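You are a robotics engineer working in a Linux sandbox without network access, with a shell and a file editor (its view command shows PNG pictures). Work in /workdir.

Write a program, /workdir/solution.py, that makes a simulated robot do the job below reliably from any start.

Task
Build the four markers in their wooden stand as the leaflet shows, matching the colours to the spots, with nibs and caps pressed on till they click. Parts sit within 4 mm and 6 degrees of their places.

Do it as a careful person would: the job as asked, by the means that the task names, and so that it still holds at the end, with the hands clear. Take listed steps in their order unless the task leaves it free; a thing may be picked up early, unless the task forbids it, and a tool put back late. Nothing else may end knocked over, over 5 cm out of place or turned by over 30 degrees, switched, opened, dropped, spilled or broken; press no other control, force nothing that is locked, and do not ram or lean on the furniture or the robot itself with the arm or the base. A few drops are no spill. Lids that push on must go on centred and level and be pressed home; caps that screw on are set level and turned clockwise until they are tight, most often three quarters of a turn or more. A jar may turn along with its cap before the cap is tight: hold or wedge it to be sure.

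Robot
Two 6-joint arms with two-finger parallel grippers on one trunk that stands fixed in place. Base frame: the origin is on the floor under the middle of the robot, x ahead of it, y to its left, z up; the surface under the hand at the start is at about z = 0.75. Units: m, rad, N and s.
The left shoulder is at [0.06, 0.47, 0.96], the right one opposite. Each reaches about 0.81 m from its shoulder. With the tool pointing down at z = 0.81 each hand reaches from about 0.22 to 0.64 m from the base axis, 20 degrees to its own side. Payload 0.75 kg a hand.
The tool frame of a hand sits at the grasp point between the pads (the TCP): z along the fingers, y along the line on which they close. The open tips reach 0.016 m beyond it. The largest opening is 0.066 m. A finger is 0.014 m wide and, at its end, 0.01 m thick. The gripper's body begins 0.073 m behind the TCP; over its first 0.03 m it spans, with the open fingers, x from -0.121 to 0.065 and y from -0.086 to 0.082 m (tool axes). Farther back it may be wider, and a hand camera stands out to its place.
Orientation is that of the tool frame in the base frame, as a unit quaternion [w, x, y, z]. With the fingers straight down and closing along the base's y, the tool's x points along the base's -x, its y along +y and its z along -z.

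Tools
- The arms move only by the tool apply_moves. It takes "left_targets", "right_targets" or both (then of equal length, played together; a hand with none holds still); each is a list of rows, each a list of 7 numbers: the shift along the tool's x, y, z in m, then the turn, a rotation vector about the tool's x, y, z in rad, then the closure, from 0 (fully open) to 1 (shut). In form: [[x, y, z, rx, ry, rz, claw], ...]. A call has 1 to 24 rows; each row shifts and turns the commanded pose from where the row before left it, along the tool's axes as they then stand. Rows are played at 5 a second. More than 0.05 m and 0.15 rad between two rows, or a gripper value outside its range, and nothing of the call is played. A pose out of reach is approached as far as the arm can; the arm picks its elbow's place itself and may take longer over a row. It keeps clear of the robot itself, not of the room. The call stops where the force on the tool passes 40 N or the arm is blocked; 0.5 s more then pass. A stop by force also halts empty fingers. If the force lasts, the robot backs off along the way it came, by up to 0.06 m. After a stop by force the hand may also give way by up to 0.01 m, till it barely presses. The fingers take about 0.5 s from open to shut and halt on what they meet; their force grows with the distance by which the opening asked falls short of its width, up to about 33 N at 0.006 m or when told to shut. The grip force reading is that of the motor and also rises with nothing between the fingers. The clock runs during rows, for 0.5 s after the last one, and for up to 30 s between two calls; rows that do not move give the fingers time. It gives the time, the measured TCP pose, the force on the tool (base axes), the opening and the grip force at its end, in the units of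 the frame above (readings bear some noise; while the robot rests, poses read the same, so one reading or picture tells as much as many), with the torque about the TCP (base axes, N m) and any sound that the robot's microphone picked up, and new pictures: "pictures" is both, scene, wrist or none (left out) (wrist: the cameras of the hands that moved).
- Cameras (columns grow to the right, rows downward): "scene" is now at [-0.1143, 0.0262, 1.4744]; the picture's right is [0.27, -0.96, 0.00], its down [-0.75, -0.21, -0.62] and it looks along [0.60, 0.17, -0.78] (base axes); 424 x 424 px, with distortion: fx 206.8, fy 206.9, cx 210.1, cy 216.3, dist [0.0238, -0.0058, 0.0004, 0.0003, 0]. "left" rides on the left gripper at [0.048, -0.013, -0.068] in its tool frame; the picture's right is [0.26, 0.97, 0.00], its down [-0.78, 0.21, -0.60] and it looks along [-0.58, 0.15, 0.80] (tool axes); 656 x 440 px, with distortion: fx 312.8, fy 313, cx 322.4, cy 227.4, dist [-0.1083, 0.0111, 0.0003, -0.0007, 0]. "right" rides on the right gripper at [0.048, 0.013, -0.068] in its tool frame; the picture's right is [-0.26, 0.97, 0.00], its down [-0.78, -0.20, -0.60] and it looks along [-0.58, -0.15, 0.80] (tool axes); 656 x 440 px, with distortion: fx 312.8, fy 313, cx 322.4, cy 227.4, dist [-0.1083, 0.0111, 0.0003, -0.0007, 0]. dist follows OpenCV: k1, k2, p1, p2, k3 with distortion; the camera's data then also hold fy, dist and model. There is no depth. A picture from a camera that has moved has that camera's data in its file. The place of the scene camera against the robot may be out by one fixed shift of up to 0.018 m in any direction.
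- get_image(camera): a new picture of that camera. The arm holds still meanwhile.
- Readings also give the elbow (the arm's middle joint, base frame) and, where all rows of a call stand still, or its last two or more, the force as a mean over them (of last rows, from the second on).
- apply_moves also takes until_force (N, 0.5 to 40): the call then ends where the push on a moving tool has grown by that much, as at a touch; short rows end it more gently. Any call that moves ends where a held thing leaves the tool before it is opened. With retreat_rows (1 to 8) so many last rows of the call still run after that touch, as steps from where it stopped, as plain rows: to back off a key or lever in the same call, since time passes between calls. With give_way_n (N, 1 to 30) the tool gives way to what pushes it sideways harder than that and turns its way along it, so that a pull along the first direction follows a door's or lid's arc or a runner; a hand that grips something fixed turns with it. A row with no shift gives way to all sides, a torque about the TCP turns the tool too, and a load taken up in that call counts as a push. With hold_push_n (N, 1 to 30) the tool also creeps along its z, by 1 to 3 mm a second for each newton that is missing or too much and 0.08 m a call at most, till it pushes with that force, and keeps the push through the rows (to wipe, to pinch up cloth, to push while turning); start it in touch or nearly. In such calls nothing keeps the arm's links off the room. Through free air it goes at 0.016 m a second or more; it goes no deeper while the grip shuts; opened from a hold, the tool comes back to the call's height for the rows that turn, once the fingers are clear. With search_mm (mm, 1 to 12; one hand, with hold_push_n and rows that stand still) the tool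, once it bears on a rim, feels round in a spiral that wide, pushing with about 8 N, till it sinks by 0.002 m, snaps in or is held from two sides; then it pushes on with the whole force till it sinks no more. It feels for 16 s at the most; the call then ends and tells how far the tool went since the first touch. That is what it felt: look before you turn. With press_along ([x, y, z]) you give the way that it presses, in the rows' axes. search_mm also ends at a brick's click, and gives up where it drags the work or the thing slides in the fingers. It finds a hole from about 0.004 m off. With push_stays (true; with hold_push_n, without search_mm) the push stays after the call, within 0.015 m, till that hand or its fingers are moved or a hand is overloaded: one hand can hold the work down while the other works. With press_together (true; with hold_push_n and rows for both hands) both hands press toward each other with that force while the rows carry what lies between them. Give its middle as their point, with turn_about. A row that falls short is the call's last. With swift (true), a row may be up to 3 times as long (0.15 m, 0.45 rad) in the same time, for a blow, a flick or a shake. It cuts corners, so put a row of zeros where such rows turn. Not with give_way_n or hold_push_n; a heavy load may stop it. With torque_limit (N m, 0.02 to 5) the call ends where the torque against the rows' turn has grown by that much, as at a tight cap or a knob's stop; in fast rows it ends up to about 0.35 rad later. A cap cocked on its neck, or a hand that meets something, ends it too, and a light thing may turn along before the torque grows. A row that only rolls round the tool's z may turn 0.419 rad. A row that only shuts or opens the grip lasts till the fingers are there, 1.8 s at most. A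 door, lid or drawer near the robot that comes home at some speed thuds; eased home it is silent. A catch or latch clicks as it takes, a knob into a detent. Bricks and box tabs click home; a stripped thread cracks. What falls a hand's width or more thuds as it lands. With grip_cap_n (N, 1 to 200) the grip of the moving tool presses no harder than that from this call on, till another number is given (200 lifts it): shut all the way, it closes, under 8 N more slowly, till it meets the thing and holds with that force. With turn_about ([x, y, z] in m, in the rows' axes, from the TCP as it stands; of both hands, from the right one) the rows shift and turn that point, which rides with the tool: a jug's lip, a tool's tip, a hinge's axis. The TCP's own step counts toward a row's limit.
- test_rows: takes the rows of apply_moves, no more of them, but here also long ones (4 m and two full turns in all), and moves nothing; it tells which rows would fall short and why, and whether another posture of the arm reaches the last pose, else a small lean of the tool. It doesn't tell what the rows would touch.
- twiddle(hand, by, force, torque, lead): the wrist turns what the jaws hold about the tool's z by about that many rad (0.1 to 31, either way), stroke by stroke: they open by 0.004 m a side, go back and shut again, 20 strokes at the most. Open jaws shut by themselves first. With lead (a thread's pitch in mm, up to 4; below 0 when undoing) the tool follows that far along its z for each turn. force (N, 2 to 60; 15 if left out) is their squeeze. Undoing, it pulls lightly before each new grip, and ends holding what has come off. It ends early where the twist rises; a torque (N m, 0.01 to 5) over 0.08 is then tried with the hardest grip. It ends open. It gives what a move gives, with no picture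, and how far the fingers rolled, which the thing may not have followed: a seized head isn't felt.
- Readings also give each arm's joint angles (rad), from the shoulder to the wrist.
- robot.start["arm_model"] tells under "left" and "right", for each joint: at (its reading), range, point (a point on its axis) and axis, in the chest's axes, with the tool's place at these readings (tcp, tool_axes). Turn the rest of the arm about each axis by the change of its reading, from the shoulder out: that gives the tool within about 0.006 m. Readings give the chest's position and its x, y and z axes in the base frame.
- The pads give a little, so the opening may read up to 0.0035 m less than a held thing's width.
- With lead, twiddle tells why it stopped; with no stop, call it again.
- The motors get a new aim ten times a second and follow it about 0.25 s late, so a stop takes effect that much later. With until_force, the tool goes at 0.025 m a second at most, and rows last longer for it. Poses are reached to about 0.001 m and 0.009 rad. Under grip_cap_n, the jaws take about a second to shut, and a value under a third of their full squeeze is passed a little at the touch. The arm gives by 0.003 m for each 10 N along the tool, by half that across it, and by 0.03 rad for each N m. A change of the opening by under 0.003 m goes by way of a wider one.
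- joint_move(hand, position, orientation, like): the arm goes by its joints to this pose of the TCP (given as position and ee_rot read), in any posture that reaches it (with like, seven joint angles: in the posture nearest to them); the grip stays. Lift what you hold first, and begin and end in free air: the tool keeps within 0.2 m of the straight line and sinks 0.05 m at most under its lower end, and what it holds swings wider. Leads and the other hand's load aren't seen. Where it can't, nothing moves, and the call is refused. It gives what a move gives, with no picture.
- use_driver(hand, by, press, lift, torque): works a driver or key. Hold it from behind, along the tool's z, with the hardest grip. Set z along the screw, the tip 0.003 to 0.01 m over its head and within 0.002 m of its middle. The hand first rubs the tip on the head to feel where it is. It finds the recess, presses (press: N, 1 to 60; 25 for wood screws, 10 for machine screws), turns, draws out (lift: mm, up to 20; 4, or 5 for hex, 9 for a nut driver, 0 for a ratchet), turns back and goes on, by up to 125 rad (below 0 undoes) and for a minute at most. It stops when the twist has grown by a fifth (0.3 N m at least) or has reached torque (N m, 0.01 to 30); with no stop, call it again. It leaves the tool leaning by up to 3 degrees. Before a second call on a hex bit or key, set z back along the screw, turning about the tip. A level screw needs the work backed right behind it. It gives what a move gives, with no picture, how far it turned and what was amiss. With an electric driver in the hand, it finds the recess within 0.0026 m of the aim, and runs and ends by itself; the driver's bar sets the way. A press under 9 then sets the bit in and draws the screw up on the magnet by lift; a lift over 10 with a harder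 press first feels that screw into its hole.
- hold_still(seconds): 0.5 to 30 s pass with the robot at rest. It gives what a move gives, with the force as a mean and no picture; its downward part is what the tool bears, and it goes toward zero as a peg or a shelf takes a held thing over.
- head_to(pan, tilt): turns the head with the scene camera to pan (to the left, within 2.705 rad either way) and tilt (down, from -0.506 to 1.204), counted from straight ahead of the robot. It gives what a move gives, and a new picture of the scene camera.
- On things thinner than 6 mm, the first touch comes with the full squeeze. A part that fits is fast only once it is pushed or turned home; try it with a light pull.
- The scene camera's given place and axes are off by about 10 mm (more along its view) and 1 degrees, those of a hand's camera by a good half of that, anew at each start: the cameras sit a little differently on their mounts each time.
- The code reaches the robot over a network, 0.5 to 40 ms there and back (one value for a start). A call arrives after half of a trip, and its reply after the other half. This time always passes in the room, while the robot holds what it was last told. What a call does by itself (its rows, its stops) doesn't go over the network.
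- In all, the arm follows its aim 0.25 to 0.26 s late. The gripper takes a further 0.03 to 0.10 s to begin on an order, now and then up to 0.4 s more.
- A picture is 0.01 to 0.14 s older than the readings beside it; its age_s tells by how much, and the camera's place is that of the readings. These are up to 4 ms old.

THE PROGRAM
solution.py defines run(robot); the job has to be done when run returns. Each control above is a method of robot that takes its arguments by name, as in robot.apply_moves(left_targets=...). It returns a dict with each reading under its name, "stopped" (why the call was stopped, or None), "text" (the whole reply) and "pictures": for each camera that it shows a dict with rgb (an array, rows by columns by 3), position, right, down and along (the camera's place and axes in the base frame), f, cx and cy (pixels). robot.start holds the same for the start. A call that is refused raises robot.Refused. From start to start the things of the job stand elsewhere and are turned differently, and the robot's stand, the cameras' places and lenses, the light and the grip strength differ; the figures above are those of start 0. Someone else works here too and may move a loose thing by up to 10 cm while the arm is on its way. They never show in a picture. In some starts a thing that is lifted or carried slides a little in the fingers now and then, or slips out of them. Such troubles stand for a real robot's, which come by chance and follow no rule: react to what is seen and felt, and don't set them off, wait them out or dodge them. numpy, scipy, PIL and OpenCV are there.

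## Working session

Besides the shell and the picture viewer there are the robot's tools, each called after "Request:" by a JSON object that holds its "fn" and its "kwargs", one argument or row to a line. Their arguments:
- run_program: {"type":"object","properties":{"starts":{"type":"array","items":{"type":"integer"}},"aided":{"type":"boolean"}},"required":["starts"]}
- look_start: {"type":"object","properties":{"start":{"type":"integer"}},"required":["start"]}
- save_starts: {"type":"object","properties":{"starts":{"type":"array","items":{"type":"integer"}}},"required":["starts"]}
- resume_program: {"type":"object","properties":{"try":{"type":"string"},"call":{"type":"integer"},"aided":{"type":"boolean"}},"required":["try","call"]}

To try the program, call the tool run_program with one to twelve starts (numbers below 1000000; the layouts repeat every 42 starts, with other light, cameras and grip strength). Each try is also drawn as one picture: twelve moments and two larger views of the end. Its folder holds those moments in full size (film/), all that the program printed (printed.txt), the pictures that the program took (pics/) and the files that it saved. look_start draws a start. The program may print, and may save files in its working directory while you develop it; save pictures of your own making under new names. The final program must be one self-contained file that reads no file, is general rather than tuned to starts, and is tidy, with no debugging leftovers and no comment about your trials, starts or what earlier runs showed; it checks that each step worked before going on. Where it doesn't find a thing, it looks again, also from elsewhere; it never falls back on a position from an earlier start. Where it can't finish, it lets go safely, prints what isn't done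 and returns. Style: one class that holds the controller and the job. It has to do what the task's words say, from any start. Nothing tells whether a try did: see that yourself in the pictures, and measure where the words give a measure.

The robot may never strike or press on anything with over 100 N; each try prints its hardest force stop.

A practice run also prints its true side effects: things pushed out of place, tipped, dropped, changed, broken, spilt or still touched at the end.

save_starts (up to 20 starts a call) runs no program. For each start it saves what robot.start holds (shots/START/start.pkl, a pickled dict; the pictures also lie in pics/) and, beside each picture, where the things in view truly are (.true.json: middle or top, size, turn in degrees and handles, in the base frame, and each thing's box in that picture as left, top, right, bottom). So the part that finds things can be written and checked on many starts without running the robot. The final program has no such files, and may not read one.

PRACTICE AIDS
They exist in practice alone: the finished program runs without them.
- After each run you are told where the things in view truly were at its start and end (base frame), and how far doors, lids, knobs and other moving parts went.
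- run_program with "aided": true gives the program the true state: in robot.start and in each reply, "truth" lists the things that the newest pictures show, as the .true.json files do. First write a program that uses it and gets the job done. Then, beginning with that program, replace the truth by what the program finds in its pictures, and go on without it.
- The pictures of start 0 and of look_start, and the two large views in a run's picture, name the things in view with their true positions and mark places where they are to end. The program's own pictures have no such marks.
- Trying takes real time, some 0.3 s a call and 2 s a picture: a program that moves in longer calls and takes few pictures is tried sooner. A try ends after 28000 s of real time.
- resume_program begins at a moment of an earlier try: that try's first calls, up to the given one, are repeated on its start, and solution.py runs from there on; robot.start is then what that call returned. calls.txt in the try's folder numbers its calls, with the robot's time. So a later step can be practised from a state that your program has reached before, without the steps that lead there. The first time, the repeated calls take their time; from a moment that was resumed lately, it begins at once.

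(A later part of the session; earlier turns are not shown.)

```bash
cd /workdir; cat src/d_move.py
```

```text
    # -------------------------------------------------------------------------------------- moving

    def reading_for(self, arm, T, near):
        """The joint readings at which the tool truly has the pose T."""
        q = joints_for(arm.side, T, near)
        if np.isnan(q).any():
            raise Setback(f"the {arm.side} arm cannot reach there")
        return np.clip(q - self.joint_error(arm, chain(arm.side, q).load), *JOINT_RANGE)

    def command_for(self, arm, q):
        """The command that brings the joints to rest at q, coming the way of their heading."""
        return q - joint_lag(chain(arm.side, q).load, arm.heading) - np.where(arm.heading > 0, *arm.trim)

    def play(self, arm, commands):
        """Plays joint commands as rows."""
        stops = [arm.command]
        for command in commands:
            change = abs(command - stops[-1])
            count = int(max(change.sum() / 0.14, change @ JOINT_LEVERS / 0.048)) + 1
            stops += list(np.linspace(stops[-1], command, count + 1)[1:])
        for first in range(0, len(stops) - 1, 24):
            poses = [chain(arm.side, q).T for q in stops[first:first + 25]]
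            rows = [[*step_between(A, B).tolist(), 1 - arm.opening / FULL_OPENING] for A, B in zip(poses, poses[1:])]
            self.check(arm, poses[-1], self.robot.apply_moves(**{arm.side + "_targets": rows}))

    def check(self, moved, commanded, reply):
        """Reads the reply to a move, and gives up the step if it fell short or a part was lost."""
        self.read(reply)
        trouble = reply["stopped"] or ("out of reach" in reply["text"] and f"the {moved.side} arm fell short")
        moved.command = moved.q if trouble else joints_for(moved.side, commanded, moved.q)
        for arm in self.arms:
            if arm.held and arm.width < 2 * RADIUS[arm.held.kind] - 5 * MM:
                part, arm.held = arm.held, None
                self.put(part, None, part.T, np.zeros(6))
                part.lost = True
                raise Setback(f"the {name_of(part)} slipped out")
        if trouble:
            raise Setback(trouble)

    def set_opening(self, arm, opening):
        arm.opening = min(opening, FULL_OPENING)
        self.play(arm, [arm.command] * 2)

    def steer(self, arm, q, goals, pace):
        """Moves the tool from the readings q straight through the goals, pace at a row.

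        A joint that turns round first takes up its play. Returns the readings aimed at.
        """
        start, command, commands = chain(arm.side, q + self.joint_error(arm, arm.load)).T, arm.command, []
        for A, B in zip([start, *goals], goals):
            step = step_between(A, B)
            count = int(max(norm(step[:3]), norm(step[3:]) / 5) / pace) + 1
            for share in np.arange(1, count + 1) / count:
                aim = self.reading_for(arm, A @ motion(step * share), q)
                moves = abs(aim - q) > 1.1e-3
                turning = moves & (np.sign(aim - q) != arm.heading)
                arm.heading = np.where(moves, np.sign(aim - q), arm.heading)
                if turning.any():
                    command = np.where(turning, self.command_for(arm, q), command)
                    commands.append(command)
                q = np.where(moves, aim, q)
                command = np.where(moves, self.command_for(arm, q), command)
                commands.append(command)
        self.play(arm, commands + [command] * 2)
        return q

    def drive(self, arm, goal, pace=15 * MM):
        """Moves the tool straight through free air, and learns from its miss."""
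        start = arm.q
        aim = self.steer(arm, start, [goal], pace)
        miss = np.clip(arm.q - aim, -0.02, 0.02) * (aim != start)
        arm.trim += 0.5 * miss * np.where([arm.heading > 0, arm.heading < 0], 1, 0.4)

    def swing(self, arm, q):
        """Moves by the joints to the readings q."""
        arm.heading = np.where(q > arm.q, 1, -1)
        arm.trim[:] = 0
        command = self.command_for(arm, q)
        T = chain(arm.side, command).T
        try:
            reply = self.robot.joint_move(
                hand=arm.side, position=T[:3, 3].tolist(),
                orientation=np.roll(Rotation.from_matrix(T[:3, :3]).as_quat(), 1).tolist(),
                like=np.insert(command * JOINT_SIGNS[arm.side], 2, 0).tolist())
        except self.robot.Refused:
            self.play(arm, np.linspace(arm.command, command, 8)[1:])
        else:
            self.check(arm, T, reply)

    def above(self, arm, T, level, bend=0.5):
        """T lifted to a level, and drawn in toward the shoulder till the elbow has that bend."""
        T = raised(T, max(level - T[2, 3], 0))
        for _ in range(40):
            if joints_for(arm.side, T)[2] > bend:
                break
            inward = (SHOULDER[arm.side] - T[:3, 3] + HAND * T[:3, 2]) * [1, 1, 0]
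            T = pose(inward * 5 * MM / norm(inward)) @ T
        return T

    def free_way(self, arm, goal):
        """The lowest way to goal that leads over everything and past the other arm, or None."""
        low, other = joints_for(arm.side, goal), self.other(arm)
        berth = min(ARM_BERTH, self.arms_gap(arm, [arm.q], other.q) - 3 * MM)
        for level in np.arange(0.88, 1.2, 0.03):
            start, end = self.above(arm, arm.T, level), self.above(arm, goal, level)
            first, last = joints_along(arm.side, arm.T, start, arm.q), joints_along(arm.side, goal, end)
            if np.isnan([first, last, low]).any():
                break
            stops = [arm.q, first, *route(first, last), low]
            way = np.vstack([np.linspace(a, b, 10) for a, b in zip(stops, stops[1:])])
            poses = np.array([chain(arm.side, q).T for q in way[10:-10]])
            if self.clearance(self.hand_balls(arm), poses).min() > 22 * MM and self.arms_gap(arm, way, other.q) > berth:
                return Record(start=start, end=end, joints=last)
        return None

    def travel(self, arm, goal):
        """Lifts the tool, swings it over by the joints, and lowers it to goal."""
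        way = self.free_way(arm, goal)
        if way is None:
            raise Setback(f"the {arm.side} arm has no free way")
        if norm(step_between(arm.T, way.start)[:3]) > 4 * MM:
            self.drive(arm, way.start, 25 * MM)
        for q in route(arm.q, self.reading_for(arm, way.end, way.joints)):
            self.swing(arm, q)
        if norm(step_between(way.end, goal)[:3]) > 4 * MM:
            self.drive(arm, goal, 20 * MM)

    def other(self, arm):
        return self.arms[arm is self.arms[0]]

    def park(self, arm):
        """Takes an arm out of the way to its own side, and the other arm too if that bars its way."""
        if arm.T[1, 3] / PARKED[arm.side][1, 3] < 0.9:
            if self.free_way(arm, PARKED[arm.side]) is None:
                self.travel(self.other(arm), PARKED[self.other(arm).side])
            self.travel(arm, PARKED[arm.side])

    def rise(self, arm, level, pace=10 * MM):
        if arm.T[2, 3] < level - 2 * MM:
            self.drive(arm, self.above(arm, arm.T, level, LEAST_BEND), pace)

    # ------------------------------------------------------------------------------------ planning

    def hand_balls(self, arm):
        balls = gripper_balls(arm.side, round(arm.opening or arm.width, 3))
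        if arm.held:
            part = part_balls(arm.held.kind)
            balls = np.vstack([balls, np.c_[apply(arm.held.base, part[:, :3]), part[:, 3]]])
        return balls

    def arm_balls(self, arm, q):
        """Balls in the base frame that cover a whole arm at the joint angles q."""
        links, hand = chain(arm.side, q), self.hand_balls(arm)
        limbs = np.vstack([np.linspace(links.points[k], links.points[k + 2], 7) for k in (0, 2)])
        return np.r_[np.c_[limbs, np.full(len(limbs), 55 * MM)], np.c_[apply(links.T, hand[:, :3]), hand[:, 3]]]

    def arms_gap(self, arm, way, other_q):
        """The least gap between an arm on its way and the other arm at given joint angles."""
        own, others = np.vstack([self.arm_balls(arm, q) for q in way]), self.arm_balls(self.other(arm), other_q)
        return np.min(cdist(own[:, :3], others[:, :3]) - own[:, 3:] - others[:, 3])

    def clearance(self, balls, poses, ignore=()):
        """For each pose, the least gap between the balls and the robot or the things on the bench.

        Fingertips have to come close to the table, the rack and the tray, so these count as 3 mm lower.
        """
        centres, radii = apply(poses, balls[:, :3]), balls[:, 3]
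        gaps = np.minimum(centres[..., 2] - TABLE + 3 * MM, gap_to_body(centres))
        for thing in self.solids():
            if thing in ignore or thing.parent in self.arms:
                continue
            offsets = centres - apply(thing.T, thing.shape.middle)
            close = np.einsum("...i,...i", offsets, offsets) < (thing.shape.radius + radii + 25 * MM) ** 2
            local = apply(inv(thing.T), centres[close])
            gap = np.min([(local @ walls[:, :3].T - walls[:, 3]).max(1) for walls in thing.shape.solids], 0)
            gaps[close] = np.minimum(gaps[close], gap + 3 * MM * (thing in (self.rack, self.tray)))
        return (gaps - radii).min(-1)

    def touchable(self, part, opening):
        """What the fingers may touch: the part and, if they are barely open, lying parts to wedge aside."""
        wedging = opening < 2 * RADIUS[part.kind] + 5 * MM
        return [other for other in self.parts if other is part or (wedging and abs(other.T[2, 2]) < 0.5)]

    def merit(self, arm, poses, opening, lift, ignore=()):
        """How well the arm can work at each pose and up to lift above it: 1 at best."""
        low = joints_for(arm.side, poses)
        Q = np.stack([low, joints_for(arm.side, raised(poses, lift), low)])
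        wrist = norm((poses[..., :3, 3] - HAND * poses[..., :3, 2] - SHOULDER[arm.side])[..., :2], axis=-1)
        elbow, bend = Q[..., 2].min(0), np.min(Q[..., 4] * np.sign(low[..., 4]), 0)
        room = np.minimum(Q - JOINT_RANGE[0], JOINT_RANGE[1] - Q).min((0, -1))
        spare = elbow - LEAST_BEND - 0.1 * self.caution
        margin = np.min([spare / 0.3, (bend - 0.12) / 0.25, room / 0.15 - 0.5, (wrist - 0.14) / 0.05], 0)
        for height in np.array([0, 15, 35]) * MM:
            fit = margin > 0
            gap = self.clearance(gripper_balls(arm.side, round(opening, 3)), raised(poses[fit], height), ignore)
            margin[fit] = np.minimum(margin[fit], (gap / MM + 1 - 3 * self.caution) / 6)
        comfort = np.minimum(margin, 1) - 0.08 * abs(low[..., 3]) - 0.15 * ramp(elbow, 1.3, 0.5)
        return np.where(margin > 0, comfort, -np.inf)

    def best_turns(self, arm, part, poses, grip, opening, lift):
        """For a part at each pose, the merit and the angle of the best turn of a grip about its axis."""
        from_above = np.arctan2(-poses[:, 2, 1, None], -poses[:, 2, 0, None])
        if part.kind == "barrel":
            standing, lying = np.arange(4) * 90 * DEG, np.round(from_above / (90 * DEG)) * 90 * DEG
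        else:
            standing, lying = np.arange(24) * 15 * DEG, from_above + np.linspace(-25, 25, 24) * DEG
        spins = np.where(poses[:, 2, 2, None] > 0.5, standing, lying)
        turns = np.tile(np.eye(4), (*spins.shape, 1, 1))
        turns[..., :3, :3] = Rotation.from_rotvec(spins.reshape(-1, 1) * UP).as_matrix().reshape(*spins.shape, 3, 3)
        merits = self.merit(arm, poses[:, None] @ turns @ grip, opening, lift, self.touchable(part, opening))
        return merits.max(1), spins[range(len(poses)), merits.argmax(1)]

    def takings(self, part, sources):
        """Each way to take a part, with its merit and its turn about the part for each source pose."""
        width = 2 * RADIUS[part.kind]
        if sources is None:
            yield part.parent, inv(part.base), [(None, np.ones(1), np.zeros(1))]
            return
        for arm, (tilt, height, depth) in product(self.arms, GRIPS[part.kind]):
            grip = pose(height * MM * UP, tool_axes(0, tilt * DEG)) @ pose([-2 * MM, 0, -depth * MM])
            ways = []
            for room, cost in FINGER_ROOM[:-1] if self.caution else FINGER_ROOM:
                merits, spins = self.best_turns(arm, part, sources, grip, width + room, LIFT[part.kind])
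                if merits.max() > -np.inf:
                    ways.append((width + room, merits - cost, spins))
                if merits.min() > 0.7:
                    break
            if ways:
                yield arm, grip, ways

    def plan_moves(self, part, seats, sources=None):
        """The best way to bring a part to each seat, or from each of several poses to one seat."""
        if sources is None and part.parent not in self.arms:
            sources = part.T[None]
        count = len(seats) if len(seats) > 1 or sources is None else len(sources)
        plans = [NO_PLAN] * count
        targets, entry = np.array([seat_pose(seat) for seat in seats]), seats[0].entry
        for arm, grip, ways in self.takings(part, sources):
            cost = abs(np.arccos(-grip[2, 2]) / DEG - 25) / 90 if entry else 0
            for drop in seats[0].drops:
                setting, turns = self.best_turns(arm, part, raised(targets, drop), grip,
                                                 2 * RADIUS[part.kind] + 8 * MM, entry + 12 * MM - drop)
                for opening, taking, spins in ways:
                    merits = taking + setting - cost - 8 * drop
                    for k in np.flatnonzero(merits > [plan.merit for plan in plans]):
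                        i, j = k % len(spins), k % len(seats)
                        plans[k] = Record(merit=merits[k], part=part, arm=arm, opening=opening, seat=seats[j],
                                          drop=drop, grip=upright(yaw=spins[i]) @ grip, sequel=None,
                                          end=raised(targets[j], drop) @ upright(yaw=turns[j]) @ grip)
        return plans

    def rack_seats(self, part):
        """The free holes in the rack's row for a kind of part."""
        if part.kind not in RACK_ROWS:
            return []
        x, z = RACK_ROWS[part.kind]
        taken = [other.T[:3, 3] for other in self.parts if not other.lost]
        return [make_seat(self.rack, pose([x, y, z]), None, RACK_TOP - z, RACK_TOP - z) for y in RACK_COLUMNS
                if norm(taken - apply(self.rack.T, [x, y, z]), axis=1).min() > 0.02]

    def resting_places(self, part):
        """Groups of places, the safest first, where a part can wait for another grip or hand."""
        spots = [np.array([x, y, TABLE]) for x in self.rack.T[0, 3] + np.arange(-0.08, 0.11, 0.03)
                 for y in np.arange(self.rack.T[1, 3], self.tray.T[1, 3] + 0.05, 0.03)]
        yaws = {"barrel": (0, 30, 60), "cartridge": ()}.get(part.kind, [0])
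        standing = [upright(spot, yaw * DEG) for spot in spots for yaw in yaws]
        lying = [laid(part.kind, spot + RADIUS[part.kind] * UP, yaw * DEG)
                 for spot in spots for yaw in range(0, 360, 45)]
        if part.parent in self.arms and part.seen is False:
            standing = []
        else:
            yield self.rack_seats(part)
        for poses in (standing, lying):
            poses = np.reshape(poses, (-1, 4, 4))
            free = self.clearance(part_balls(part.kind), raised(poses, 15 * MM), [part]) > 15 * MM
            yield [make_seat(None, T) for T in poses[free]]

    def plan_relay(self, part, seat):
        """The first half of the best way to a seat by way of a resting place."""
        best = NO_PLAN
        for places in filter(None, self.resting_places(part)):
            firsts = [plan for plan in self.plan_moves(part, places) if plan is not NO_PLAN]
            sources = np.array([seat_pose(plan.seat) for plan in firsts])
            for first, second in zip(firsts, self.plan_moves(part, [seat], sources) if firsts else []):
                first.merit = min(first.merit, second.merit) + 0.1 * (first.merit + second.merit) - 0.6
                first.sequel = second
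                best = best_of([best, first])
            if best.merit > 0:
                break
        return best

    def seat_of(self, kind, hole):
        """Where a part belongs: the frame that bears it, its pose there, and its way in."""
        low, gate, entry = np.array(SEATS[kind]) * MM
        if kind == "barrel":
            parent, base = self.stand, pose([*HOLES[hole, :2], low])
        else:
            parent, base = self.parts[self.hole_colours[hole]], pose(low * UP)
        return make_seat(parent, base, hole, gate - low, entry - low, np.array(DROPS[kind]) * MM)

    def open_holes(self, kind):
        return [hole for hole in range(4) if not any(part.kind == kind and part.hole == hole for part in self.parts)]

    def plan_hole(self, kind, hole):
        """The best move toward filling a hole. A grip that keeps failing is given up."""
        seat, held = self.seat_of(kind, hole), [arm.held for arm in self.arms if arm.held]
        parts = [part for part in held or self.parts
                 if part.kind == kind and part.hole is None and part.colour in (DARK, self.hole_colours[hole])]
        best = best_of(self.plan_moves(part, [seat])[0] for part in parts if not (held and part.failures % 4 == 3))
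        if best.merit < 0.3:
            best = best_of([best, *(self.plan_relay(part, seat) for part in parts)])
        return best

    def next_move(self, kind):
        """The move that is easiest and least in the way of those that are still to come."""
        def blocks(plan, later):
            plan, later = plan.sequel or plan, later.sequel or later
            hand = gripper_balls(later.arm.side, 2 * RADIUS[kind] + 8 * MM)
            centres = apply(seat_pose(plan.seat), part_balls(kind)[:, :3])
            gaps = norm(apply(later.end, hand[:, :3]) - centres[:, None], axis=2) - hand[:, 3] - RADIUS[kind]
            return plan is not later and gaps.min() < 7 * MM

        plans = []
        for hole in self.open_holes(kind):
            for self.caution in (1, 0):
                plan = self.plan_hole(kind, hole)
                if plan is not NO_PLAN:
                    plans.append(plan)
                    break
        self.caution = 1
        if not plans:
            for part in self.parts:
                part.lost |= part.kind == kind and part.parent is None
            raise Setback(f"no way to bring a {kind} to its place")
        return max(plans, key=lambda plan: plan.merit - 6 * sum(blocks(plan, later) for later in plans))

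    def viewpoint(self, arm, target, yaw, tilt, distance):
        """The tool's pose at which its camera has a point in the free upper part of its picture."""
        axes, mount = tool_axes(yaw, tilt), np.array(CAMERA_MOUNT[arm.side][:3])
        return pose(target - axes @ (mount + distance * np.array([-0.36, -9 * mount[1], 0.92])), axes)

    def side_view(self, holder, target, low):
        """A pose from which the other hand sees a point while the holder comes down to low.

        Each failure with the held part leads to another one.
        """
        arm = self.other(holder)
        ways = np.array(list(product(np.arange(-120, 121, 10) * DEG, (25 * DEG, 40 * DEG), (0.22, 0.26, 0.3, 0.36))))
        poses = np.array([self.viewpoint(arm, target, *way) for way in ways])
        across = abs(np.sin(ways[:, 0] - np.arctan2(low[1, 2], low[0, 2])))
        merits = self.merit(arm, poses, FULL_OPENING, 0) + across - 4 * ways[:, 2] + 0.5 * ways[:, 1]
        merits[self.clearance(self.hand_balls(arm), poses) < 30 * MM] = -np.inf
        descent = np.linspace(holder.q, joints_for(holder.side, low, holder.q), 3)
        views = (poses[k] for k in np.argsort(-merits) if merits[k] > -np.inf
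                 and self.arms_gap(holder, descent, joints_for(arm.side, poses[k])) > ARM_BERTH + 5 * MM)
        first = 3 * holder.held.failures
        return next((T for T in islice(views, first, first + 20) if self.free_way(arm, T)), None)
```

```bash
cd /workdir; cat src/e_job.py; cat dev/tail.py dev/x0.py
```

```text
    # --------------------------------------------------------------------------------- taking stock

    def look_down(self, arm, place, yaw=0.0, tilt=0.0, distance=0.34):
        """Looks at a place on the table, more aslant than asked if the reach requires it."""
        self.park(self.other(arm))
        for more in np.arange(0, 41, 5) * DEG:
            T = self.viewpoint(arm, np.r_[place[:2], TABLE], yaw, tilt + more, distance)
            if joints_for(arm.side, T)[2] > 0.5:
                break
        self.travel(arm, self.above(arm, T, 0))
        self.play(arm, [arm.command] * 2)
        return self.look(arm)

    def look_at(self, arm, place, swerve, tilt, distance=0.31):
        """Like look_down, with swerve and tilt in degrees from the arm's own direction."""
        bearing = np.arctan2(*(place[:2] - SHOULDER[arm.side][:2])[::-1])
        return self.look_down(arm, place, bearing + swerve * DEG, tilt * DEG, distance)

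    def add_kit(self):
        self.stand, self.rack = (self.add_frame(kind, None, pose(), np.zeros(6), SHAPES[kind])
                                 for kind in ("stand", "rack"))
        self.parts = [self.add_frame("barrel", None, pose(), np.zeros(6), SHAPES["barrel"], colour)
                      for colour in range(4)]
        self.parts += [self.add_frame(kind, self.rack, pose([x, y, z]), IN_RACK, SHAPES[kind],
                                      DARK if kind == "nib" else VIVID)
                       for kind, (x, z) in RACK_ROWS.items() for y in RACK_COLUMNS]
        for thing in (self.stand, self.rack, *self.parts):
            thing.lost, thing.hole, thing.failures = thing.parent is None, None, 0
        self.refresh()

    def discover(self, view):
        """Searches a picture for whatever of the kit is unknown."""
        for finger in view.camera.parent.fingers:
            finger.seen = finger.seen or (self.match(view, finger) or 0) >= GOOD_FIT
        if self.stand.seen and self.hole_colours is None:
            self.hole_colours = self.read_colours(view, apply(self.stand.T, SPOTS + MM * UP))
        for kind in RACK_ROWS:
            row = [part for part in self.parts if part.kind == kind and part.colour == VIVID]
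            if row and self.rack.seen:
                tops = np.array([apply(part.T, 0.8 * LENGTH[kind] * UP) for part in row])
                for part, colour in zip(row, self.read_colours(view, tops) or ()):
                    part.colour = colour
        for part in self.parts:
            if part.lost and self.leaflet:
                self.find(view, part)

    def scan(self, arm, y, found):
        """Looks at the mat around one side coordinate until found() holds. Returns the last view."""
        for shift, distance in (((-2, 0), 36), ((-8, 0), 33), ((4, 0), 33), ((-2, 5), 29), ((-2, -5), 29),
                                ((-10, 6), 33), ((-10, -6), 33), ((6, 6), 33), ((6, -6), 33)):
            place = np.array([self.mat[:, 0].mean(), y]) + np.array(shift) / 100
            view = self.look_down(arm, place, distance=distance / 100)
            self.discover(view)
            if found():
                return view
        raise Setback("a part of the kit was not found")

    def survey(self):
        """Finds the kit, and learns the errors of both arms from several views of it."""
        left, right = self.arms
        for arm in self.arms:
            self.swing(arm, joints_for(arm.side, self.above(arm, arm.T, 1.05)))
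        self.mat = self.find_mat(self.robot.start["pictures"]["scene"])
        for pan, tilt in ((0.15, 0.9), (0.5, 0.8), (-0.2, 1.0)):
            if self.mat is None:
                self.park(left)
                self.mat = self.find_mat(self.robot.head_to(pan=pan, tilt=tilt)["pictures"]["scene"])
        if self.mat is None:
            raise Setback("the kit's mat was not found")
        self.add_kit()
        views = [self.scan(right, self.mat[0, 1] + 0.11, lambda: all(part.colour != VIVID for part in self.parts))]
        for swerve, tilt in ((-35, 20), (35, 20)):
            self.look_at(right, self.rack.T[:3, 3], swerve, tilt)
        views.append(self.scan(left, self.mat[:, 1].mean(), lambda: self.hole_colours))
        self.find_leaflet(views)
        for swerve, tilt in ((-35, 20), (35, 20)):
            self.look_at(left, self.stand.T[:3, 3], swerve, tilt)
        self.scan(left, self.mat[1, 1] - 0.12, lambda: not any(part.lost for part in self.parts))
        barrels = np.array([apply(part.T, part.shape.middle) for part in self.parts[:4]])
        self.tray = self.add_frame("tray", None, pose([*barrels[:, :2].mean(0), TABLE]), np.zeros(6),
                                   wooden_block(55, np.ptp(barrels[:, 1]) / 2 / MM + 35, TRAY_FLOOR / MM))
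        self.refresh()
        for arm, block in ((left, self.rack), (right, self.stand)):
            for swerve in (0, 25, -25):
                self.look_at(arm, block.T[:3, 3], swerve, 0, 0.33)
                if block.seen:
                    break
            else:
                raise Setback(f"the two cameras do not agree on the {block.kind}")
        self.calibrated = True

    def find_in_seats(self, view, part):
        """Tries whether a part has dropped into a free seat. Nibs and caps then sit on it loosely."""
        if part is self.stand:
            return False
        kept = part.parent, part.base, part.lost, self.covariance.copy()
        seats = [self.seat_of(part.kind, hole) for hole in self.open_holes(part.kind)] + self.rack_seats(part)
        pressed = part.kind in PRESSED
        for seat, height in product(seats, (0, 8 * MM) if pressed else [0]):
            deviations = spread(1.5, 4, 3, 0) if pressed and seat.hole is not None else spread(0.5, 0.6, 0.5, 1)
            self.put(part, seat.parent, raised(seat.base, height), deviations)
            marks = probes(part.kind)
            marks = apply(part.T, marks[(marks[:, 3] == OWN) & (marks[:, 4] > 0), :3][-1])
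            shows = self.colour_at(view, marks[None], part.colour)[0] > 0.5
            least = GOOD_FIT if seat.hole is None else SURE_FIT
            if shows and (self.match(view, part, least) or 0) >= least:
                if not pressed and seat.hole is not None and self.hole_colours[seat.hole] == part.colour:
                    part.hole = seat.hole
                return True
        part.parent, part.base, part.lost, self.covariance = kept
        self.refresh()
        return False

    def search(self, thing):
        """Looks for a lost thing from where it was last seen outward. A further view has to bear a find out."""
        last = thing.T[:3, 3].copy()
        places = sorted(product(self.rack.T[0, 3] + np.array([-0.07, 0.09]), np.arange(-0.3, 0.6, 0.17)),
                        key=lambda place: norm(place - last[:2]))
        for count, place in enumerate([last, last, *places, *places[:5]]):
            arm = next((arm for arm in self.arms if arm.held), self.arms[int(place[1] < 0)])
            swerve, tilt = ((-30, -10), (30, 12))[count % 2]
            try:
                view = self.look_at(arm, np.array(place), swerve, tilt, 0.32)
                if not thing.lost or self.find_in_seats(view, thing) or self.find(view, thing):
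                    for swerve, tilt in ((-swerve, 15), (0, 0), (swerve, 25)):
                        found = thing.T
                        self.look_at(arm, found[:3, 3], swerve, tilt, 0.28)
                        if thing.seen and not shifted(found, thing.T):
                            return
            except self.setbacks:
                self.regroup()
            thing.lost, thing.hole = True, None
        raise Setback(f"the {name_of(thing)} was not found")

    # ------------------------------------------------------------------------------------- the job

    def pick(self, plan):
        """Comes down on a part in two stages, each with a look at it, then grips and lifts it."""
        arm, part = plan.arm, plan.part
        planned = part.T

        def goal(height):
            return self.above(arm, raised(part.T @ plan.grip, height), 0, LEAST_BEND)

        self.park(self.other(arm))
        over = top_of(part) + 28 * MM - goal(0)[2, 3]
        self.travel(arm, goal(over + 10 * MM))
        arm.opening = plan.opening
        for height in (over, 12 * MM):
            self.drive(arm, goal(height))
            self.look(arm)
            if part.seen is False:
                part.lost = True
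                raise Setback(f"the {name_of(part)} is not where it was")
            gap = self.clearance(self.hand_balls(arm), goal(0), self.touchable(part, plan.opening))
            if shifted(planned, part.T) or gap < -2 * MM:
                raise Setback(f"things have shifted around the {name_of(part)}")
        self.drive(arm, goal(0), 6 * MM)
        self.set_opening(arm, 0)
        if not -4 * MM < arm.width - 2 * RADIUS[part.kind] < 2 * MM:
            part.lost = part.parent is None or part.failures > 0
            raise Setback(f"the fingers did not close on the {name_of(part)}")
        self.take_hold(arm, part)
        self.rise(arm, arm.T[2, 3] + LIFT[part.kind], 6 * MM)
        self.look(arm)

    def take_hold(self, arm, part):
        """The pads centre the part between them and turn it flat against themselves."""
        T = inv(arm.T) @ part.T
        axis = T[:3, 2] * [1, 0, 1] / norm(T[:3, 2] * [1, 0, 1])
        across = np.array([0.0, 1.0, 0.0])
        held = pose(T[:3, 3] * [1, 0, 1], np.c_[np.cross(across, axis), across, axis])
        arm.held = part
        self.put(part, arm, held, np.zeros(6))
        pinch = part.T @ pose(-(axis @ held[:3, 3]) * UP)
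        self.loosen(part, np.array([0.7 * MM, 0.3 * MM, 0.7 * MM, 0.7 * DEG, 1.2 * DEG, 0.5 * DEG]), pinch)

    def tool_over(self, plan, height):
        """The tool's pose that holds the part at a height over its seat."""
        T = seat_pose(plan.seat)
        spin = yaw_of(inv(T) @ plan.end @ plan.part.base)
        if plan.part.kind == "barrel":
            spin = np.round(spin / (90 * DEG)) * 90 * DEG
        return raised(T @ upright(yaw=spin), height) @ inv(plan.part.base)

    def miss(self, plan):
        """From the seat to the lower end of the part."""
        return plan.part.T[:3, 3] - seat_pose(plan.seat)[:3, 3]

    def line_up(self, plan):
        """Brings the part to just above its seat, with the other hand looking on from the side."""
        arm, part, seat = plan.arm, plan.part, plan.seat
        place, grip = seat_pose(seat), part.base
        self.park(self.other(arm))
        tallest = max([top_of(other) for other in self.parts if other.hole is not None] + [place[2, 3] + seat.entry])
        self.travel(arm, self.above(arm, self.tool_over(plan, tallest + 22 * MM - place[2, 3]), 0))
        side = self.side_view(arm, place[:3, 3] + (seat.entry + 10 * MM) * UP, self.tool_over(plan, plan.drop))
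        watchers = [arm]
        if side is not None:
            self.travel(self.other(arm), side)
            self.play(self.other(arm), [self.other(arm).command] * 2)
            watchers.append(self.other(arm))
        heights = [None, seat.entry + 12 * MM] + 3 * [seat.gate + 4 * MM]
        for count, height in enumerate(heights):
            if count > 2:
                self.drive(arm, self.tool_over(plan, height + 5 * MM), 5 * MM)
            if count:
                self.drive(arm, self.tool_over(plan, height), (15 if count == 1 else 5) * MM)
            self.unsettle(part, 0.3, 0.4)
            for watcher in watchers[-1 if count > 1 else 0:]:
                if watcher is not arm:
                    self.loosen(part, spread(0, 0, lift=4))
                self.look(watcher)
            if part.seen is False and seat.parent:
                raise Setback(f"the {name_of(part)} cannot be made out in the hand")
            if self.stand.seen is False:
                self.stand.lost = True
                raise Setback("the stand is not where it was")
            if shifted(place, seat_pose(seat)) or shifted(grip, part.base):
                raise Setback(f"the {name_of(part)} or its seat has shifted")
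            if count > 1 and norm(self.miss(plan)[:2]) < 1.5 * MM:
                break
        return watchers[-1]

    def lower(self, plan):
        """Lowers the part in steps, each of which it has to follow; nibs and caps till they click."""
        arm, part, seat = plan.arm, plan.part, plan.seat
        pressed = seat.hole is not None and part.kind in PRESSED
        end, clicks = -MM if pressed else plan.drop, self.clicks
        heights = [*np.arange(seat.gate - 8 * MM, end + 4 * MM, -12 * MM), end]
        aim, goals = arm.q, [self.tool_over(plan, seat.gate + 2 * MM)]

        def stuck():
            return self.clicks == clicks and self.miss(plan)[2] > max(height, 0) + 3.5 * MM

        for height in heights + pressed * [*np.arange(-4, -26, -3) * MM]:
            goal = self.tool_over(plan, height)
            aim, goals = self.steer(arm, aim, goals + [goal], 4 * MM), []
            if stuck() and self.miss(plan)[2] < max(seat.drops) + MM:
                break
            back = np.arctan2(*-self.miss(plan)[1::-1])
            for swerve in (0, 120, 240, 60, 300, 180) if seat.gate else ():
                if stuck():
                    aside = pose(turn(UP * (back + swerve * DEG)) @ [2.5 * MM, 0, 0])
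                    aim = self.steer(arm, aim, [aside @ goal], 2 * MM)
            if stuck():
                raise Setback(f"the {name_of(part)} did not go in")
            if self.clicks > clicks:
                break
        self.play(arm, [self.command_for(arm, arm.q)])
        if pressed and self.clicks == clicks:
            raise Setback(f"the {name_of(part)} did not click")

    def let_go(self, plan):
        arm, part, seat = plan.arm, plan.part, plan.seat
        spin = np.round(yaw_of(inv(seat_pose(seat)) @ part.T) / (90 * DEG)) * 90 * DEG
        if seat.hole is None:
            deviations = IN_RACK if seat.parent else spread(2, 0.1, 0.2, 3)
        else:
            deviations = IN_STAND if part.kind == "barrel" else ON_BARREL
        arm.held, part.hole = None, seat.hole
        self.put(part, seat.parent, seat.base @ upright(yaw=spin), deviations)
        self.unsettle(self.stand, 1, 0.5)
        self.set_opening(arm, 2 * RADIUS[part.kind] + 10 * MM)
        self.rise(arm, top_of(part) + 32 * MM)
        self.set_opening(arm, FULL_OPENING)

    def move(self, plan):
        """Takes a part to its seat and makes sure that it is there."""
        part = plan.part
        if part.parent is not plan.arm:
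            self.pick(plan)
        watcher = self.line_up(plan)
        self.lower(plan)
        self.let_go(plan)
        self.look(watcher)
        if part.seen is False and (part.hole is None or part.kind in ("barrel", "cartridge")):
            part.lost, part.hole = True, None
            raise Setback(f"the {name_of(part)} did not stay in its place")

    def regroup(self):
        """After a setback: frees the hands and lifts them clear."""
        for arm in self.arms:
            with suppress(*self.setbacks):
                if not arm.held and arm.opening == 0:
                    self.set_opening(arm, arm.width + 14 * MM)
                self.rise(arm, min(arm.T[2, 3] + 60 * MM, 0.95), 6 * MM)
                if not arm.held:
                    self.set_opening(arm, FULL_OPENING)

    def build(self):
        """Fills the stand, one kind of part after the other."""
        patience, troubled = 25, False
        for kind in SEATS:
            while self.open_holes(kind):
                plan = None
                try:
                    if troubled:
                        self.regroup()
                    for thing in (self.stand, *self.parts):
                        if thing.lost:
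                            self.search(thing)
                    if self.open_holes(kind):
                        plan = self.next_move(kind)
                        self.move(plan)
                    troubled = False
                except self.setbacks as setback:
                    print(f"Setback: {setback}")
                    patience, troubled = patience - (1 if plan else 7), True
                    if plan:
                        plan.part.failures += 1
                    if patience < 0:
                        raise Setback("there were too many setbacks") from None

    def withdraw(self):
        """Sets down what is still held, and takes both hands away."""
        for arm in self.arms:
            with suppress(*self.setbacks):
                if arm.held:
                    self.regroup()
                    plan = best_of(plan for places in filter(None, self.resting_places(arm.held))
                                   for plan in self.plan_moves(arm.held, places))
                    if plan is not NO_PLAN:
                        self.move(plan)
        for arm in self.arms:
            with suppress(*self.setbacks):
                self.park(arm)

    def take_stock(self):
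        """Surveys the kit, from the beginning again if the pictures do not add up."""
        for _ in range(3):
            try:
                return self.survey()
            except self.setbacks as setback:
                print(f"Setback: {setback}")
                self.forget()
        raise Setback("the kit could not be made out")

    def work(self):
        try:
            self.take_stock()
            self.build()
        except Setback as setback:
            missing = [name_of(part) for part in self.parts if part.hole is None] or ["all"]
            print(f"Not finished, as {setback}. Not in place: {', '.join(missing)}.")
        self.withdraw()


def run(robot):
    MarkerBuilder(robot).work()


# ============================ development tail
import pickle, os, time, glob, traceback
np.set_printoptions(precision=1, suppress=True, linewidth=200, formatter={'float': '{:.1f}'.format})
import sys, types
sys.modules['devmod'] = types.ModuleType('devmod'); sys.modules['devmod'].Record = Record; Record.__module__ = 'devmod'
NOTES = []
def print(*a, **k):
    import builtins
    if str(a[0]).startswith(('Setback', 'Traceback', 'Not fin')): NOTES.append('#%d ' % CALLS[0] + str(a[0])[-110:].replace('Setback: ', ''))
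    if __name__ == 'ld' or str(a[0]).startswith(('SUMMARY', 't=')): builtins.print(*a, **k)
    if __name__ != 'ld':
        with open('dev.txt', 'a') as f: builtins.print(*a, **k, file=f)
CALLS = [0]
def truth_pose(t):
    R = turn(UP * t['yaw'] * DEG)
    if t['name'].endswith('barrel') and t['tilt'] > 45: R = R @ turn([-np.pi / 2, 0, 0])
    return pose(np.array(t['centre']) - R[:, 2] * t['size'][2] / 2, R)
def draw(B, view, sc=2):
    im = cv2.resize((view.image * 255).astype(np.uint8), None, fx=sc, fy=sc, interpolation=cv2.INTER_CUBIC)
    for t in B.solids():
        if t.kind == 'palm': continue
        e = visible_edges(view, view.camera.T, t, [s for s in B.solids() if s is not view.camera.parent.palm])
        if not len(e.points): continue
        find_edges(view, e, 3); _, w, _ = edge_errors(view, inv(view.camera.T) @ t.T, e, .8)
        for p, k in zip(e.pixels, w): cv2.circle(im, tuple(int(round(x)) for x in (p + .5) * sc - .5), 1, (0, 255, 0) if k > .5 else (255, 0, 0), -1)
    return im
class Proxy:
    def __init__(self, robot, n=0):
        self.r, self.n, self.start, self.Refused, self.truth, self.t, self.log = robot, n, robot.start, robot.Refused, {}, 0, []
    def __getattr__(self, name):
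        def call(*a, **k):
            try: m = getattr(self.r, name)(*a, **k)
            except self.Refused as e:
                self.log.append((self.n, 'refused', k, str(e))); print('   refused after #%d' % self.n, e); NOTES.append('#%d refused' % self.n); raise
            self.n += 1; CALLS[0] = self.n
            self.last = m
            if m.get('truth'): self.truth = m['truth']
            self.t = m.get('t', self.t)
            self.log.append((self.n, name, k, {a: b for a, b in m.items() if a not in ('pictures', 'arm_model')}))
            extra = [l for l in m.get('text', '').split('\n') if l and not l.startswith(('t:', 'left_', 'right_', 'chest', 'head', 'left joints allow', 'right joints allow', 'stops so far'))]
            if name != 'get_image' and (extra or m.get('stopped')): print('   #%d' % self.n, m.get('stopped'), extra)
            return m
        return call
def nm(p): return (COLOUR_NAMES[p.colour][:2] if p.colour < 4 else '') + p.kind[:4]
def truth_of(B, p):
    c = [t for t in B.robot.truth if t['name'].endswith(p.kind) and (p.colour >= 4 or t['name'].startswith(COLOUR_NAMES[p.colour]))]
    mid = apply(p.T, p.shape.middle)
    return min(c, key=lambda t: norm(t['centre'] - mid)) if c else None
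def err(B, p):
    t = truth_of(B, p)
    return '%s e%s' % (nm(p), (apply(p.T, p.shape.middle) - t['centre']) * 1000) + ' z%.0f t%s' % (t['centre'][2] * 1000 - 750 - t['size'][2] * 500, t['tilt']) if t else nm(p) + ' ?'
class Dev(MarkerBuilder):
    verbose, focus, overlay, saving = 1, None, False, True
    def look(self, arm):
        T0 = arm.T.copy(); t0 = time.process_time()
        self.shares = {}
        view = super().look(arm)
        if self.overlay and self.overlay(self.robot.n): cv2.imwrite('/tmp/o%03d.jpg' % self.robot.n, draw(self, view)[..., ::-1])
        if self.verbose:
            f = self.focus
            print(' #%d look %s jump%s' % (self.robot.n, arm.side[0], (arm.T[:3, 3] - T0[:3, 3]) * 1000), 'R%s S%s n%d' % (*('?YN'[(t.seen is not None) + (t.seen is False)] for t in (self.rack, self.stand)), sum(bool(p.seen) for p in self.parts)), 'miss', [nm(p) for p in self.parts if p.seen is False],
                  '' if f is None else '%s sh%s' % (err(self, f), self.shares.get(id(f))), err(self, self.stand) if not self.stand.lost else '')
        return view
    def match(self, view, thing, least=GOOD_FIT, guess=None):
        s = super().match(view, thing, least, guess)
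        if self.verbose > 2: print('      match', nm(thing), 'least %.2f' % least, guess is not None, s and round(float(s), 2))
        if hasattr(self, 'shares'): self.shares[id(thing)] = s and round(float(s), 2)
        return s
    def steer(self, arm, q, goals, pace):
        r = super().steer(arm, q, goals, pace)
        if self.verbose > 1 or getattr(self, 'lowering', 0):
            print(' #%d steer miss%s rot%s F%s' % (self.robot.n, (arm.T[:3, 3] - goals[-1][:3, 3]) * 1000, step_between(goals[-1], arm.T)[3:] / DEG, self.reply[arm.side + '_force']), self.miss(self.job) * 1000 if getattr(self, 'lowering', 0) else '')
        return r
    def move(self, plan):
        self.focus, self.job = plan.part, plan
        self.save()
        print('MOVE #%d' % self.robot.n, nm(plan.part), plan.arm.side, 'tilt %.0f h %.0f drop %.0f hole %s merit %.2f t=%.0f' % (np.arccos(-plan.grip[2, 2]) / DEG, plan.grip[2, 3] * 1000, plan.drop * 1000, plan.seat.hole, plan.merit, self.robot.t))
        return super().move(plan)
    def lower(self, plan):
        t = truth_of(self, plan.part)
        print('  LOWER #%d est miss' % self.robot.n, self.miss(plan)[:2] * 1000)
        self.lowering = 1
        try: return super().lower(plan)
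        finally: self.lowering = 0
    def search(self, thing):
        print('SEARCH #%d' % self.robot.n, nm(thing)); self.focus = thing
        super().search(thing)
        print('FOUND #%d' % self.robot.n, err(self, thing), thing.parent and thing.parent.kind, thing.hole)
    def regroup(self):
        self.save(); print('REGROUP #%d' % self.robot.n)
        return super().regroup()
    def save(self):
        if not self.saving: return
        d = {k: v for k, v in self.__dict__.items() if k not in ('robot', 'reply', 'overlay', 'setbacks')}
        pickle.dump(d, open('s%03d.pkl' % self.robot.n, 'wb'))
def begin(robot, resume=None):
    if resume:
        B = Dev.__new__(Dev); B.__dict__.update(pickle.load(open('/workdir/runs/%s/s%03d.pkl' % resume, 'rb'))); B.robot = Proxy(robot, resume[1]); B.setbacks = Setback, robot.Refused
        if 'left_width' in robot.start: B.read(robot.start)
    else:
        B = Dev(Proxy(robot)); B.robot.log.append((0, 'start', {}, {a: b for a, b in robot.start.items() if a not in ('pictures', 'arm_model')}))
    return B
def run(robot):
    B = begin(robot, RESUME)
    try: main(B)
    except Exception: print(traceback.format_exc()[-700:])
    finally: print('SUMMARY', [l for l in NOTES]); pickle.dump(B.robot.log, open('log.pkl', 'wb')); print('t=%.0f calls=%d cpu=%.0f' % (B.robot.t, B.robot.n, time.process_time()))
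RESUME=None
def main(B):
    B.work()
```

```bash
cd /workdir; ls runs | tail -22; cat dev/q3.py; tail -60 runs/035_start261/dev.txt | cut -c1-220
```

```text
022_start132
023_start141
023_start164
023_start165
023_start174
024_start174
025_start174
026_start174
027_start141
027_start207
028_start141
029_start243
029_start253
029_start261
029_start266
030_start174
031_start243
031_start253
032_start300
033_start300
034_start310
035_start261
from ld import *
L=log(sys.argv[1]); a,b=int(sys.argv[2]),int(sys.argv[3])
np.set_printoptions(formatter={'float':'{:.1f}'.format})
for n,name,k,m in L:
    if a<=n<=b and name not in('get_image','refused','head_to','start'):
        side=k.get('hand') or [a for a in k if 'targets' in a][0][:-8]
        rows=np.array(k.get(side+'_targets',[[0]*7]))
        R=Rotation.from_quat(np.roll(m[side+'_ee_rot'],-1))
        print(n,name[:5],side[0],'t',m.get('t'),np.array(m[side+'_position'])*1000,'cmd',R.apply(rows[:,:3].sum(0))*1000,'F',m.get(side+'_force'),'w %.1f'%(m[side+'_width']*1000),np.round(np.delete(m[side+'_joint angles'],2),2).tolist(),len(rows),m.get('heard') or '',m.get('stopped') or '')
   #723 None ['heard: snap']
 #723 steer miss[2.2 0.9 2.2] rot[0.1 -0.5 0.2] F[3.2, 6.1, 7.6] [2.2 1.2 1.2]
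 #728 look l jump[0.2 -0.1 0.3] RY SY n12 miss [] pucap e[-4.5 -2.7 -0.2] z114 t0 sh0.84 stan e[-4.3 -2.1 -0.1] z0 t0
MOVE #728 orcap left tilt 25 h 28 drop 0 hole 0 merit 1.86 t=982
 #734 look l jump[-0.1 -0.2 -0.2] RY S? n2 miss [] orcap e[-4.8 -0.8 -0.3] z25 t0 sh0.86 stan e[-4.2 -2.1 -0.1] z0 t0
 #736 look l jump[0.1 -0.1 0.1] RY S? n1 miss [] orcap e[-4.8 -0.8 -0.3] z25 t0 sh0.85 stan e[-4.2 -2.1 -0.1] z0 t0
 #740 look l jump[0.1 0.6 -0.4] RY S? n2 miss [] orcap e[-4.0 -1.0 -0.2] z50 t1 sh0.68 stan e[-4.3 -2.1 -0.1] z0 t0
 #746 look l jump[0.0 -0.6 -0.5] RY SY n10 miss [] orcap e[-4.5 -1.7 -0.1] z173 t1 sh0.73 stan e[-4.3 -2.1 -0.1] z0 t0
 #747 look r jump[0.2 0.3 0.5] RY SY n11 miss [] orcap e[-4.6 -1.6 -0.5] z173 t1 sh0.85 stan e[-4.3 -2.1 -0.1] z0 t0
 #749 look l jump[0.1 -0.1 0.0] RY SY n11 miss [] orcap e[-4.9 -2.3 0.1] z154 t0 sh0.71 stan e[-4.3 -2.1 -0.1] z0 t0
 #750 look r jump[-0.3 -0.0 -0.2] RY SY n11 miss [] orcap e[-4.0 -2.2 0.0] z154 t0 sh0.82 stan e[-4.2 -2.2 -0.1] z0 t0
 #752 look r jump[-0.1 -0.2 -0.4] RY SY n11 miss [] orcap e[-3.8 -1.9 -0.1] z147 t1 sh0.84 stan e[-4.2 -2.2 -0.1] z0 t0
  LOWER #752 est miss [1.4 -0.2]
 #753 steer miss[0.2 0.6 0.3] rot[-0.2 0.1 -0.2] F[1.4, -1.4, 4.9] [0.2 0.6 20.6]
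 #754 steer miss[0.4 0.9 0.1] rot[-0.3 0.1 -0.3] F[0.0, -1.9, 5.8] [0.4 1.0 8.4]
   #755 None ['heard: snap']
 #755 steer miss[0.1 -0.2 1.7] rot[0.0 -0.3 0.1] F[-0.8, -0.3, 8.0] [0.2 -0.4 0.7]
 #760 look r jump[0.3 -0.0 0.5] RY SY n11 miss [] orcap e[-4.2 -1.9 -0.3] z114 t0 sh0.86 stan e[-4.4 -2.3 -0.1] z0 t0
MOVE #760 blcap left tilt 60 h 28 drop 0 hole 3 merit 0.76 t=1031
 #768 look l jump[-0.2 0.2 0.4] RY SY n2 miss [] blcap ? sh0.81 stan e[-3.8 -1.9 -0.1] z0 t0
 #770 look l jump[-0.3 0.1 0.1] RY SY n2 miss [] blcap ? sh0.75 stan e[-3.8 -1.9 -0.1] z0 t0
 #774 look l jump[-0.2 -0.1 0.5] R? SY n3 miss [] blcap ? sh0.76 stan e[-3.8 -1.9 -0.1] z0 t0
 #784 look l jump[-0.0 0.2 -0.4] R? S? n2 miss [] blcap ? sh0.74 stan e[-3.8 -1.9 -0.1] z0 t0
 #785 look r jump[0.0 0.1 -0.9] R? SY n6 miss [] blcap ? sh0.88 stan e[-3.8 -1.9 -0.1] z0 t0
 #787 look l jump[-0.2 -0.5 0.0] R? S? n3 miss [] blcap ? sh0.73 stan e[-3.8 -1.8 -0.1] z0 t0
 #788 look r jump[0.1 0.2 0.5] R? SY n6 miss [] blcap ? sh0.85 stan e[-3.8 -1.8 -0.1] z0 t0
 #790 look r jump[-0.1 -0.1 -0.5] R? SY n6 miss [] blcap ? sh0.78 stan e[-3.8 -1.8 -0.1] z0 t0
  LOWER #790 est miss [-0.2 -0.8]
 #791 steer miss[0.2 0.7 0.6] rot[-0.3 0.1 0.0] F[2.4, -1.0, 5.9] [0.3 0.8 20.9]
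 #792 steer miss[-0.1 0.1 0.9] rot[-0.2 0.2 0.0] F[2.5, -0.6, 4.2] [-0.1 0.2 9.2]
 #793 steer miss[-1.0 -2.0 2.6] rot[0.1 -0.3 0.2] F[1.8, -1.7, 6.6] [-0.9 -2.1 1.6]
   #794 None ['heard: snap']
 #794 steer miss[-0.8 -2.2 4.9] rot[0.2 -0.5 0.4] F[-1.5, 0.8, 9.0] [-0.6 -2.4 1.0]
 #799 look r jump[0.0 0.1 0.5] R? SY n6 miss [] blcap ? sh0.73 stan e[-3.9 -1.7 -0.1] z0 t0
MOVE #799 grcap left tilt 115 h 20 drop 0 hole None merit -0.52 t=1093
 #810 look l jump[0.3 -0.4 -0.3] RY SY n2 miss [] grcap e[-5.5 -2.1 -0.2] z-9 t90 sh0.71 stan e[-4.1 -2.1 -0.1] z0 t0
 #812 look l jump[-0.0 0.1 -0.4] R? SY n1 miss [] grcap e[-5.5 -2.1 -0.2] z-9 t90 sh0.7 stan e[-4.0 -2.1 -0.1] z0 t0
 #816 look l jump[-0.4 -0.6 0.4] RY SY n2 miss [] grcap e[-5.9 -1.7 -0.1] z16 t90 sh0.77 stan e[-4.1 -2.1 -0.1] z0 t0
 #820 look l jump[-0.0 -0.4 -1.1] R? SY n12 miss [] grcap e[-6.8 -3.3 0.9] z154 t90 sh0.76 stan e[-4.1 -2.0 -0.1] z0 t0
 #822 look l jump[-0.2 0.1 -0.4] R? SY n2 miss [] grcap e[-6.5 -2.4 0.8] z2 t89 sh0.75 stan e[-4.1 -2.0 -0.1] z0 t0
 #824 look l jump[0.2 -0.0 0.3] R? SY n2 miss [] grcap e[-6.2 -2.4 0.8] z-6 t89 sh0.76 stan e[-4.1 -2.0 -0.1] z0 t0
  LOWER #824 est miss [0.5 -0.9]
 #825 steer miss[-0.2 -0.0 0.8] rot[-0.0 0.2 0.1] F[2.5, -1.2, 7.4] [-0.1 -0.1 0.9]
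 #830 look l jump[-0.1 -0.1 -0.4] R? SY n3 miss [] grcap e[-5.6 -1.6 0.1] z-9 t89 sh0.76 stan e[-4.0 -2.2 -0.1] z0 t0
MOVE #830 grcap left tilt 60 h 28 drop 0 hole 2 merit 0.71 t=1148
 #836 look l jump[0.0 -0.5 0.3] R? SY n2 miss [] grcap e[-5.2 -1.7 0.3] z-9 t89 sh0.81 stan e[-4.0 -3.2 -0.2] z0 t0
 #838 look l jump[-0.2 0.1 -0.5] R? SY n1 miss [] grcap e[-5.4 -1.8 0.4] z-9 t89 sh0.74 stan e[-4.1 -3.0 -0.2] z0 t0
 #842 look l jump[0.3 -0.4 0.8] R? SY n1 miss [] grcap e[-4.8 -1.5 2.0] z15 t91 sh0.71 stan e[-4.0 -3.5 -0.2] z0 t0
 #852 look l jump[0.3 0.2 -0.3] RY S? n2 miss ['blcap', 'nib'] grcap e[-4.8 -0.7 1.1] z177 t179 sh0.56 stan e[-4.2 -3.7 -0.2] z0 t0
 #853 look r jump[-0.4 0.2 -0.4] R? SY n9 miss [] grcap e[-4.5 -1.3 -0.0] z177 t179 sh0.78 stan e[-4.3 -3.2 -0.2] z0 t0
 #855 look l jump[-0.4 -0.6 -0.5] RY S? n6 miss [] grcap e[-4.7 -1.9 0.2] z154 t177 sh0.58 stan e[-4.0 -2.4 -0.2] z0 t0
 #856 look r jump[1.0 -0.5 0.1] R? SY n9 miss [] grcap e[-3.8 -1.8 1.1] z153 t177 sh0.76 stan e[-4.0 -2.4 -0.2] z0 t0
 #858 look r jump[-0.0 -0.0 -0.1] R? SY n9 miss [] grcap e[-4.7 -1.4 1.4] z146 t178 sh0.8 stan e[-4.0 -2.3 -0.2] z0 t0
  LOWER #858 est miss [0.5 0.3]
   #859 None ['heard: snap']
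 #859 steer miss[1.2 -1.1 8.2] rot[-0.3 -1.3 -0.2] F[2.3, -1.7, 11.4] [1.5 -1.6 28.6]
   #861 None ['heard: thud']
 #864 look r jump[0.1 0.2 0.8] R? SY n8 miss ['grcap'] grcap e[-76.1 117.3 122.9] z-9 t90 sh0.05 stan e[-3.9 -2.6 -0.2] z0 t0
SUMMARY ['#467 DROP nib', '#469 the nib slipped out', '#490 the fingers did not close on the nib', '#559 DROP blcap', '#561 the blue cap slipped out', '#590 DROP pucap', '#592 the purple cap slipped out', '#621 DROP puca
t=1194 calls=864 cpu=106
```

```bash
cd /workdir; grep -h -o "heard[^]]*" runs/*/dev.txt | sed 's/[0-9.]\+/N/g' | sort | uniq -c | sort -rn | head -20; cat dev/ld.py dev/sub.py
```

```text
    101 heard: snap'
      8 heard: thud'
import sys,pickle,types,os
OWN_CODE=os.environ.get('CODE')
if OWN_CODE: src=open('/workdir/runs/%s/solution.py'%OWN_CODE).read()
else: src=''.join(open('/workdir/src/'+f).read() for f in('a_head.py','b_filter.py','c_see.py','d_move.py','e_job.py'))+open('/workdir/dev/tail.py').read()
open('/tmp/all.py','w').write(src)
exec(compile(src,'/tmp/all.py','exec'))
def load(run,n):
    B=Dev.__new__(Dev); B.__dict__.update(pickle.load(open('/workdir/runs/%s/s%03d.pkl'%(run,n),'rb'))); return B
def log(run): return pickle.load(open('/workdir/runs/%s/log.pkl'%run,'rb'))
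import json
from PIL import Image
def pics(run):
    return [f for f in sorted(glob.glob('/workdir/runs/%s/pics/*.png'%run),key=lambda f:int(os.path.basename(f).split('_')[0])) if not os.path.basename(f).startswith('000')]
def picmap(run):
    n=[e[0] for e in log(run) if e[1] in('get_image','head_to')]; P=pics(run)
    return dict(zip(n[::-1],P[::-1]))
def loadpic(f):
    p=json.load(open(f[:-4]+'.json')); p['rgb']=np.array(Image.open(f).convert('RGB')); return p
class End(BaseException): pass
class Fake:
    class Refused(Exception): pass
    def __init__(s,run,n0=0,n1=10**9):
        L=log(run); s.P=picmap(run); s.n1=n1
        s.start=[e[3] for e in L if e[1]!='refused' and 'left_width' in e[3]][0]
        if os.path.exists('/workdir/runs/%s/pics/000_scene.png'%run): s.start=dict(s.start,pictures={'scene':loadpic('/workdir/runs/%s/pics/000_scene.png'%run)})
        s.L=[e for e in L if e[0]>n0 or (e[0]==n0 and e[1]=='refused')]
    def __getattr__(s,name):
        def call(**k):
            if not s.L or s.L[0][0]>s.n1: raise End()
            n,nm_,k0,m=s.L.pop(0)
            if nm_=='refused': raise s.Refused(m)
            if nm_!=name: print('DIVERGED at',n,nm_,name); raise End()
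            m=dict(m)
            if n in s.P: m['pictures']={k.get('camera','scene'):loadpic(s.P[n])}
            return m
        return call
def sub(f,a,b,n=1):
    s=open('/workdir/'+f).read(); assert s.count(a)>=1,(f,a); assert n==0 or s.count(a)==n,(f,a,s.count(a)); open('/workdir/'+f,'w').write(s.replace(a,b))
def cut(f,a,b,new):
    s=open('/workdir/'+f).read(); i=s.index(a); j=s.index(b,i); open('/workdir/'+f,'w').write(s[:i]+new+s[j:])
```

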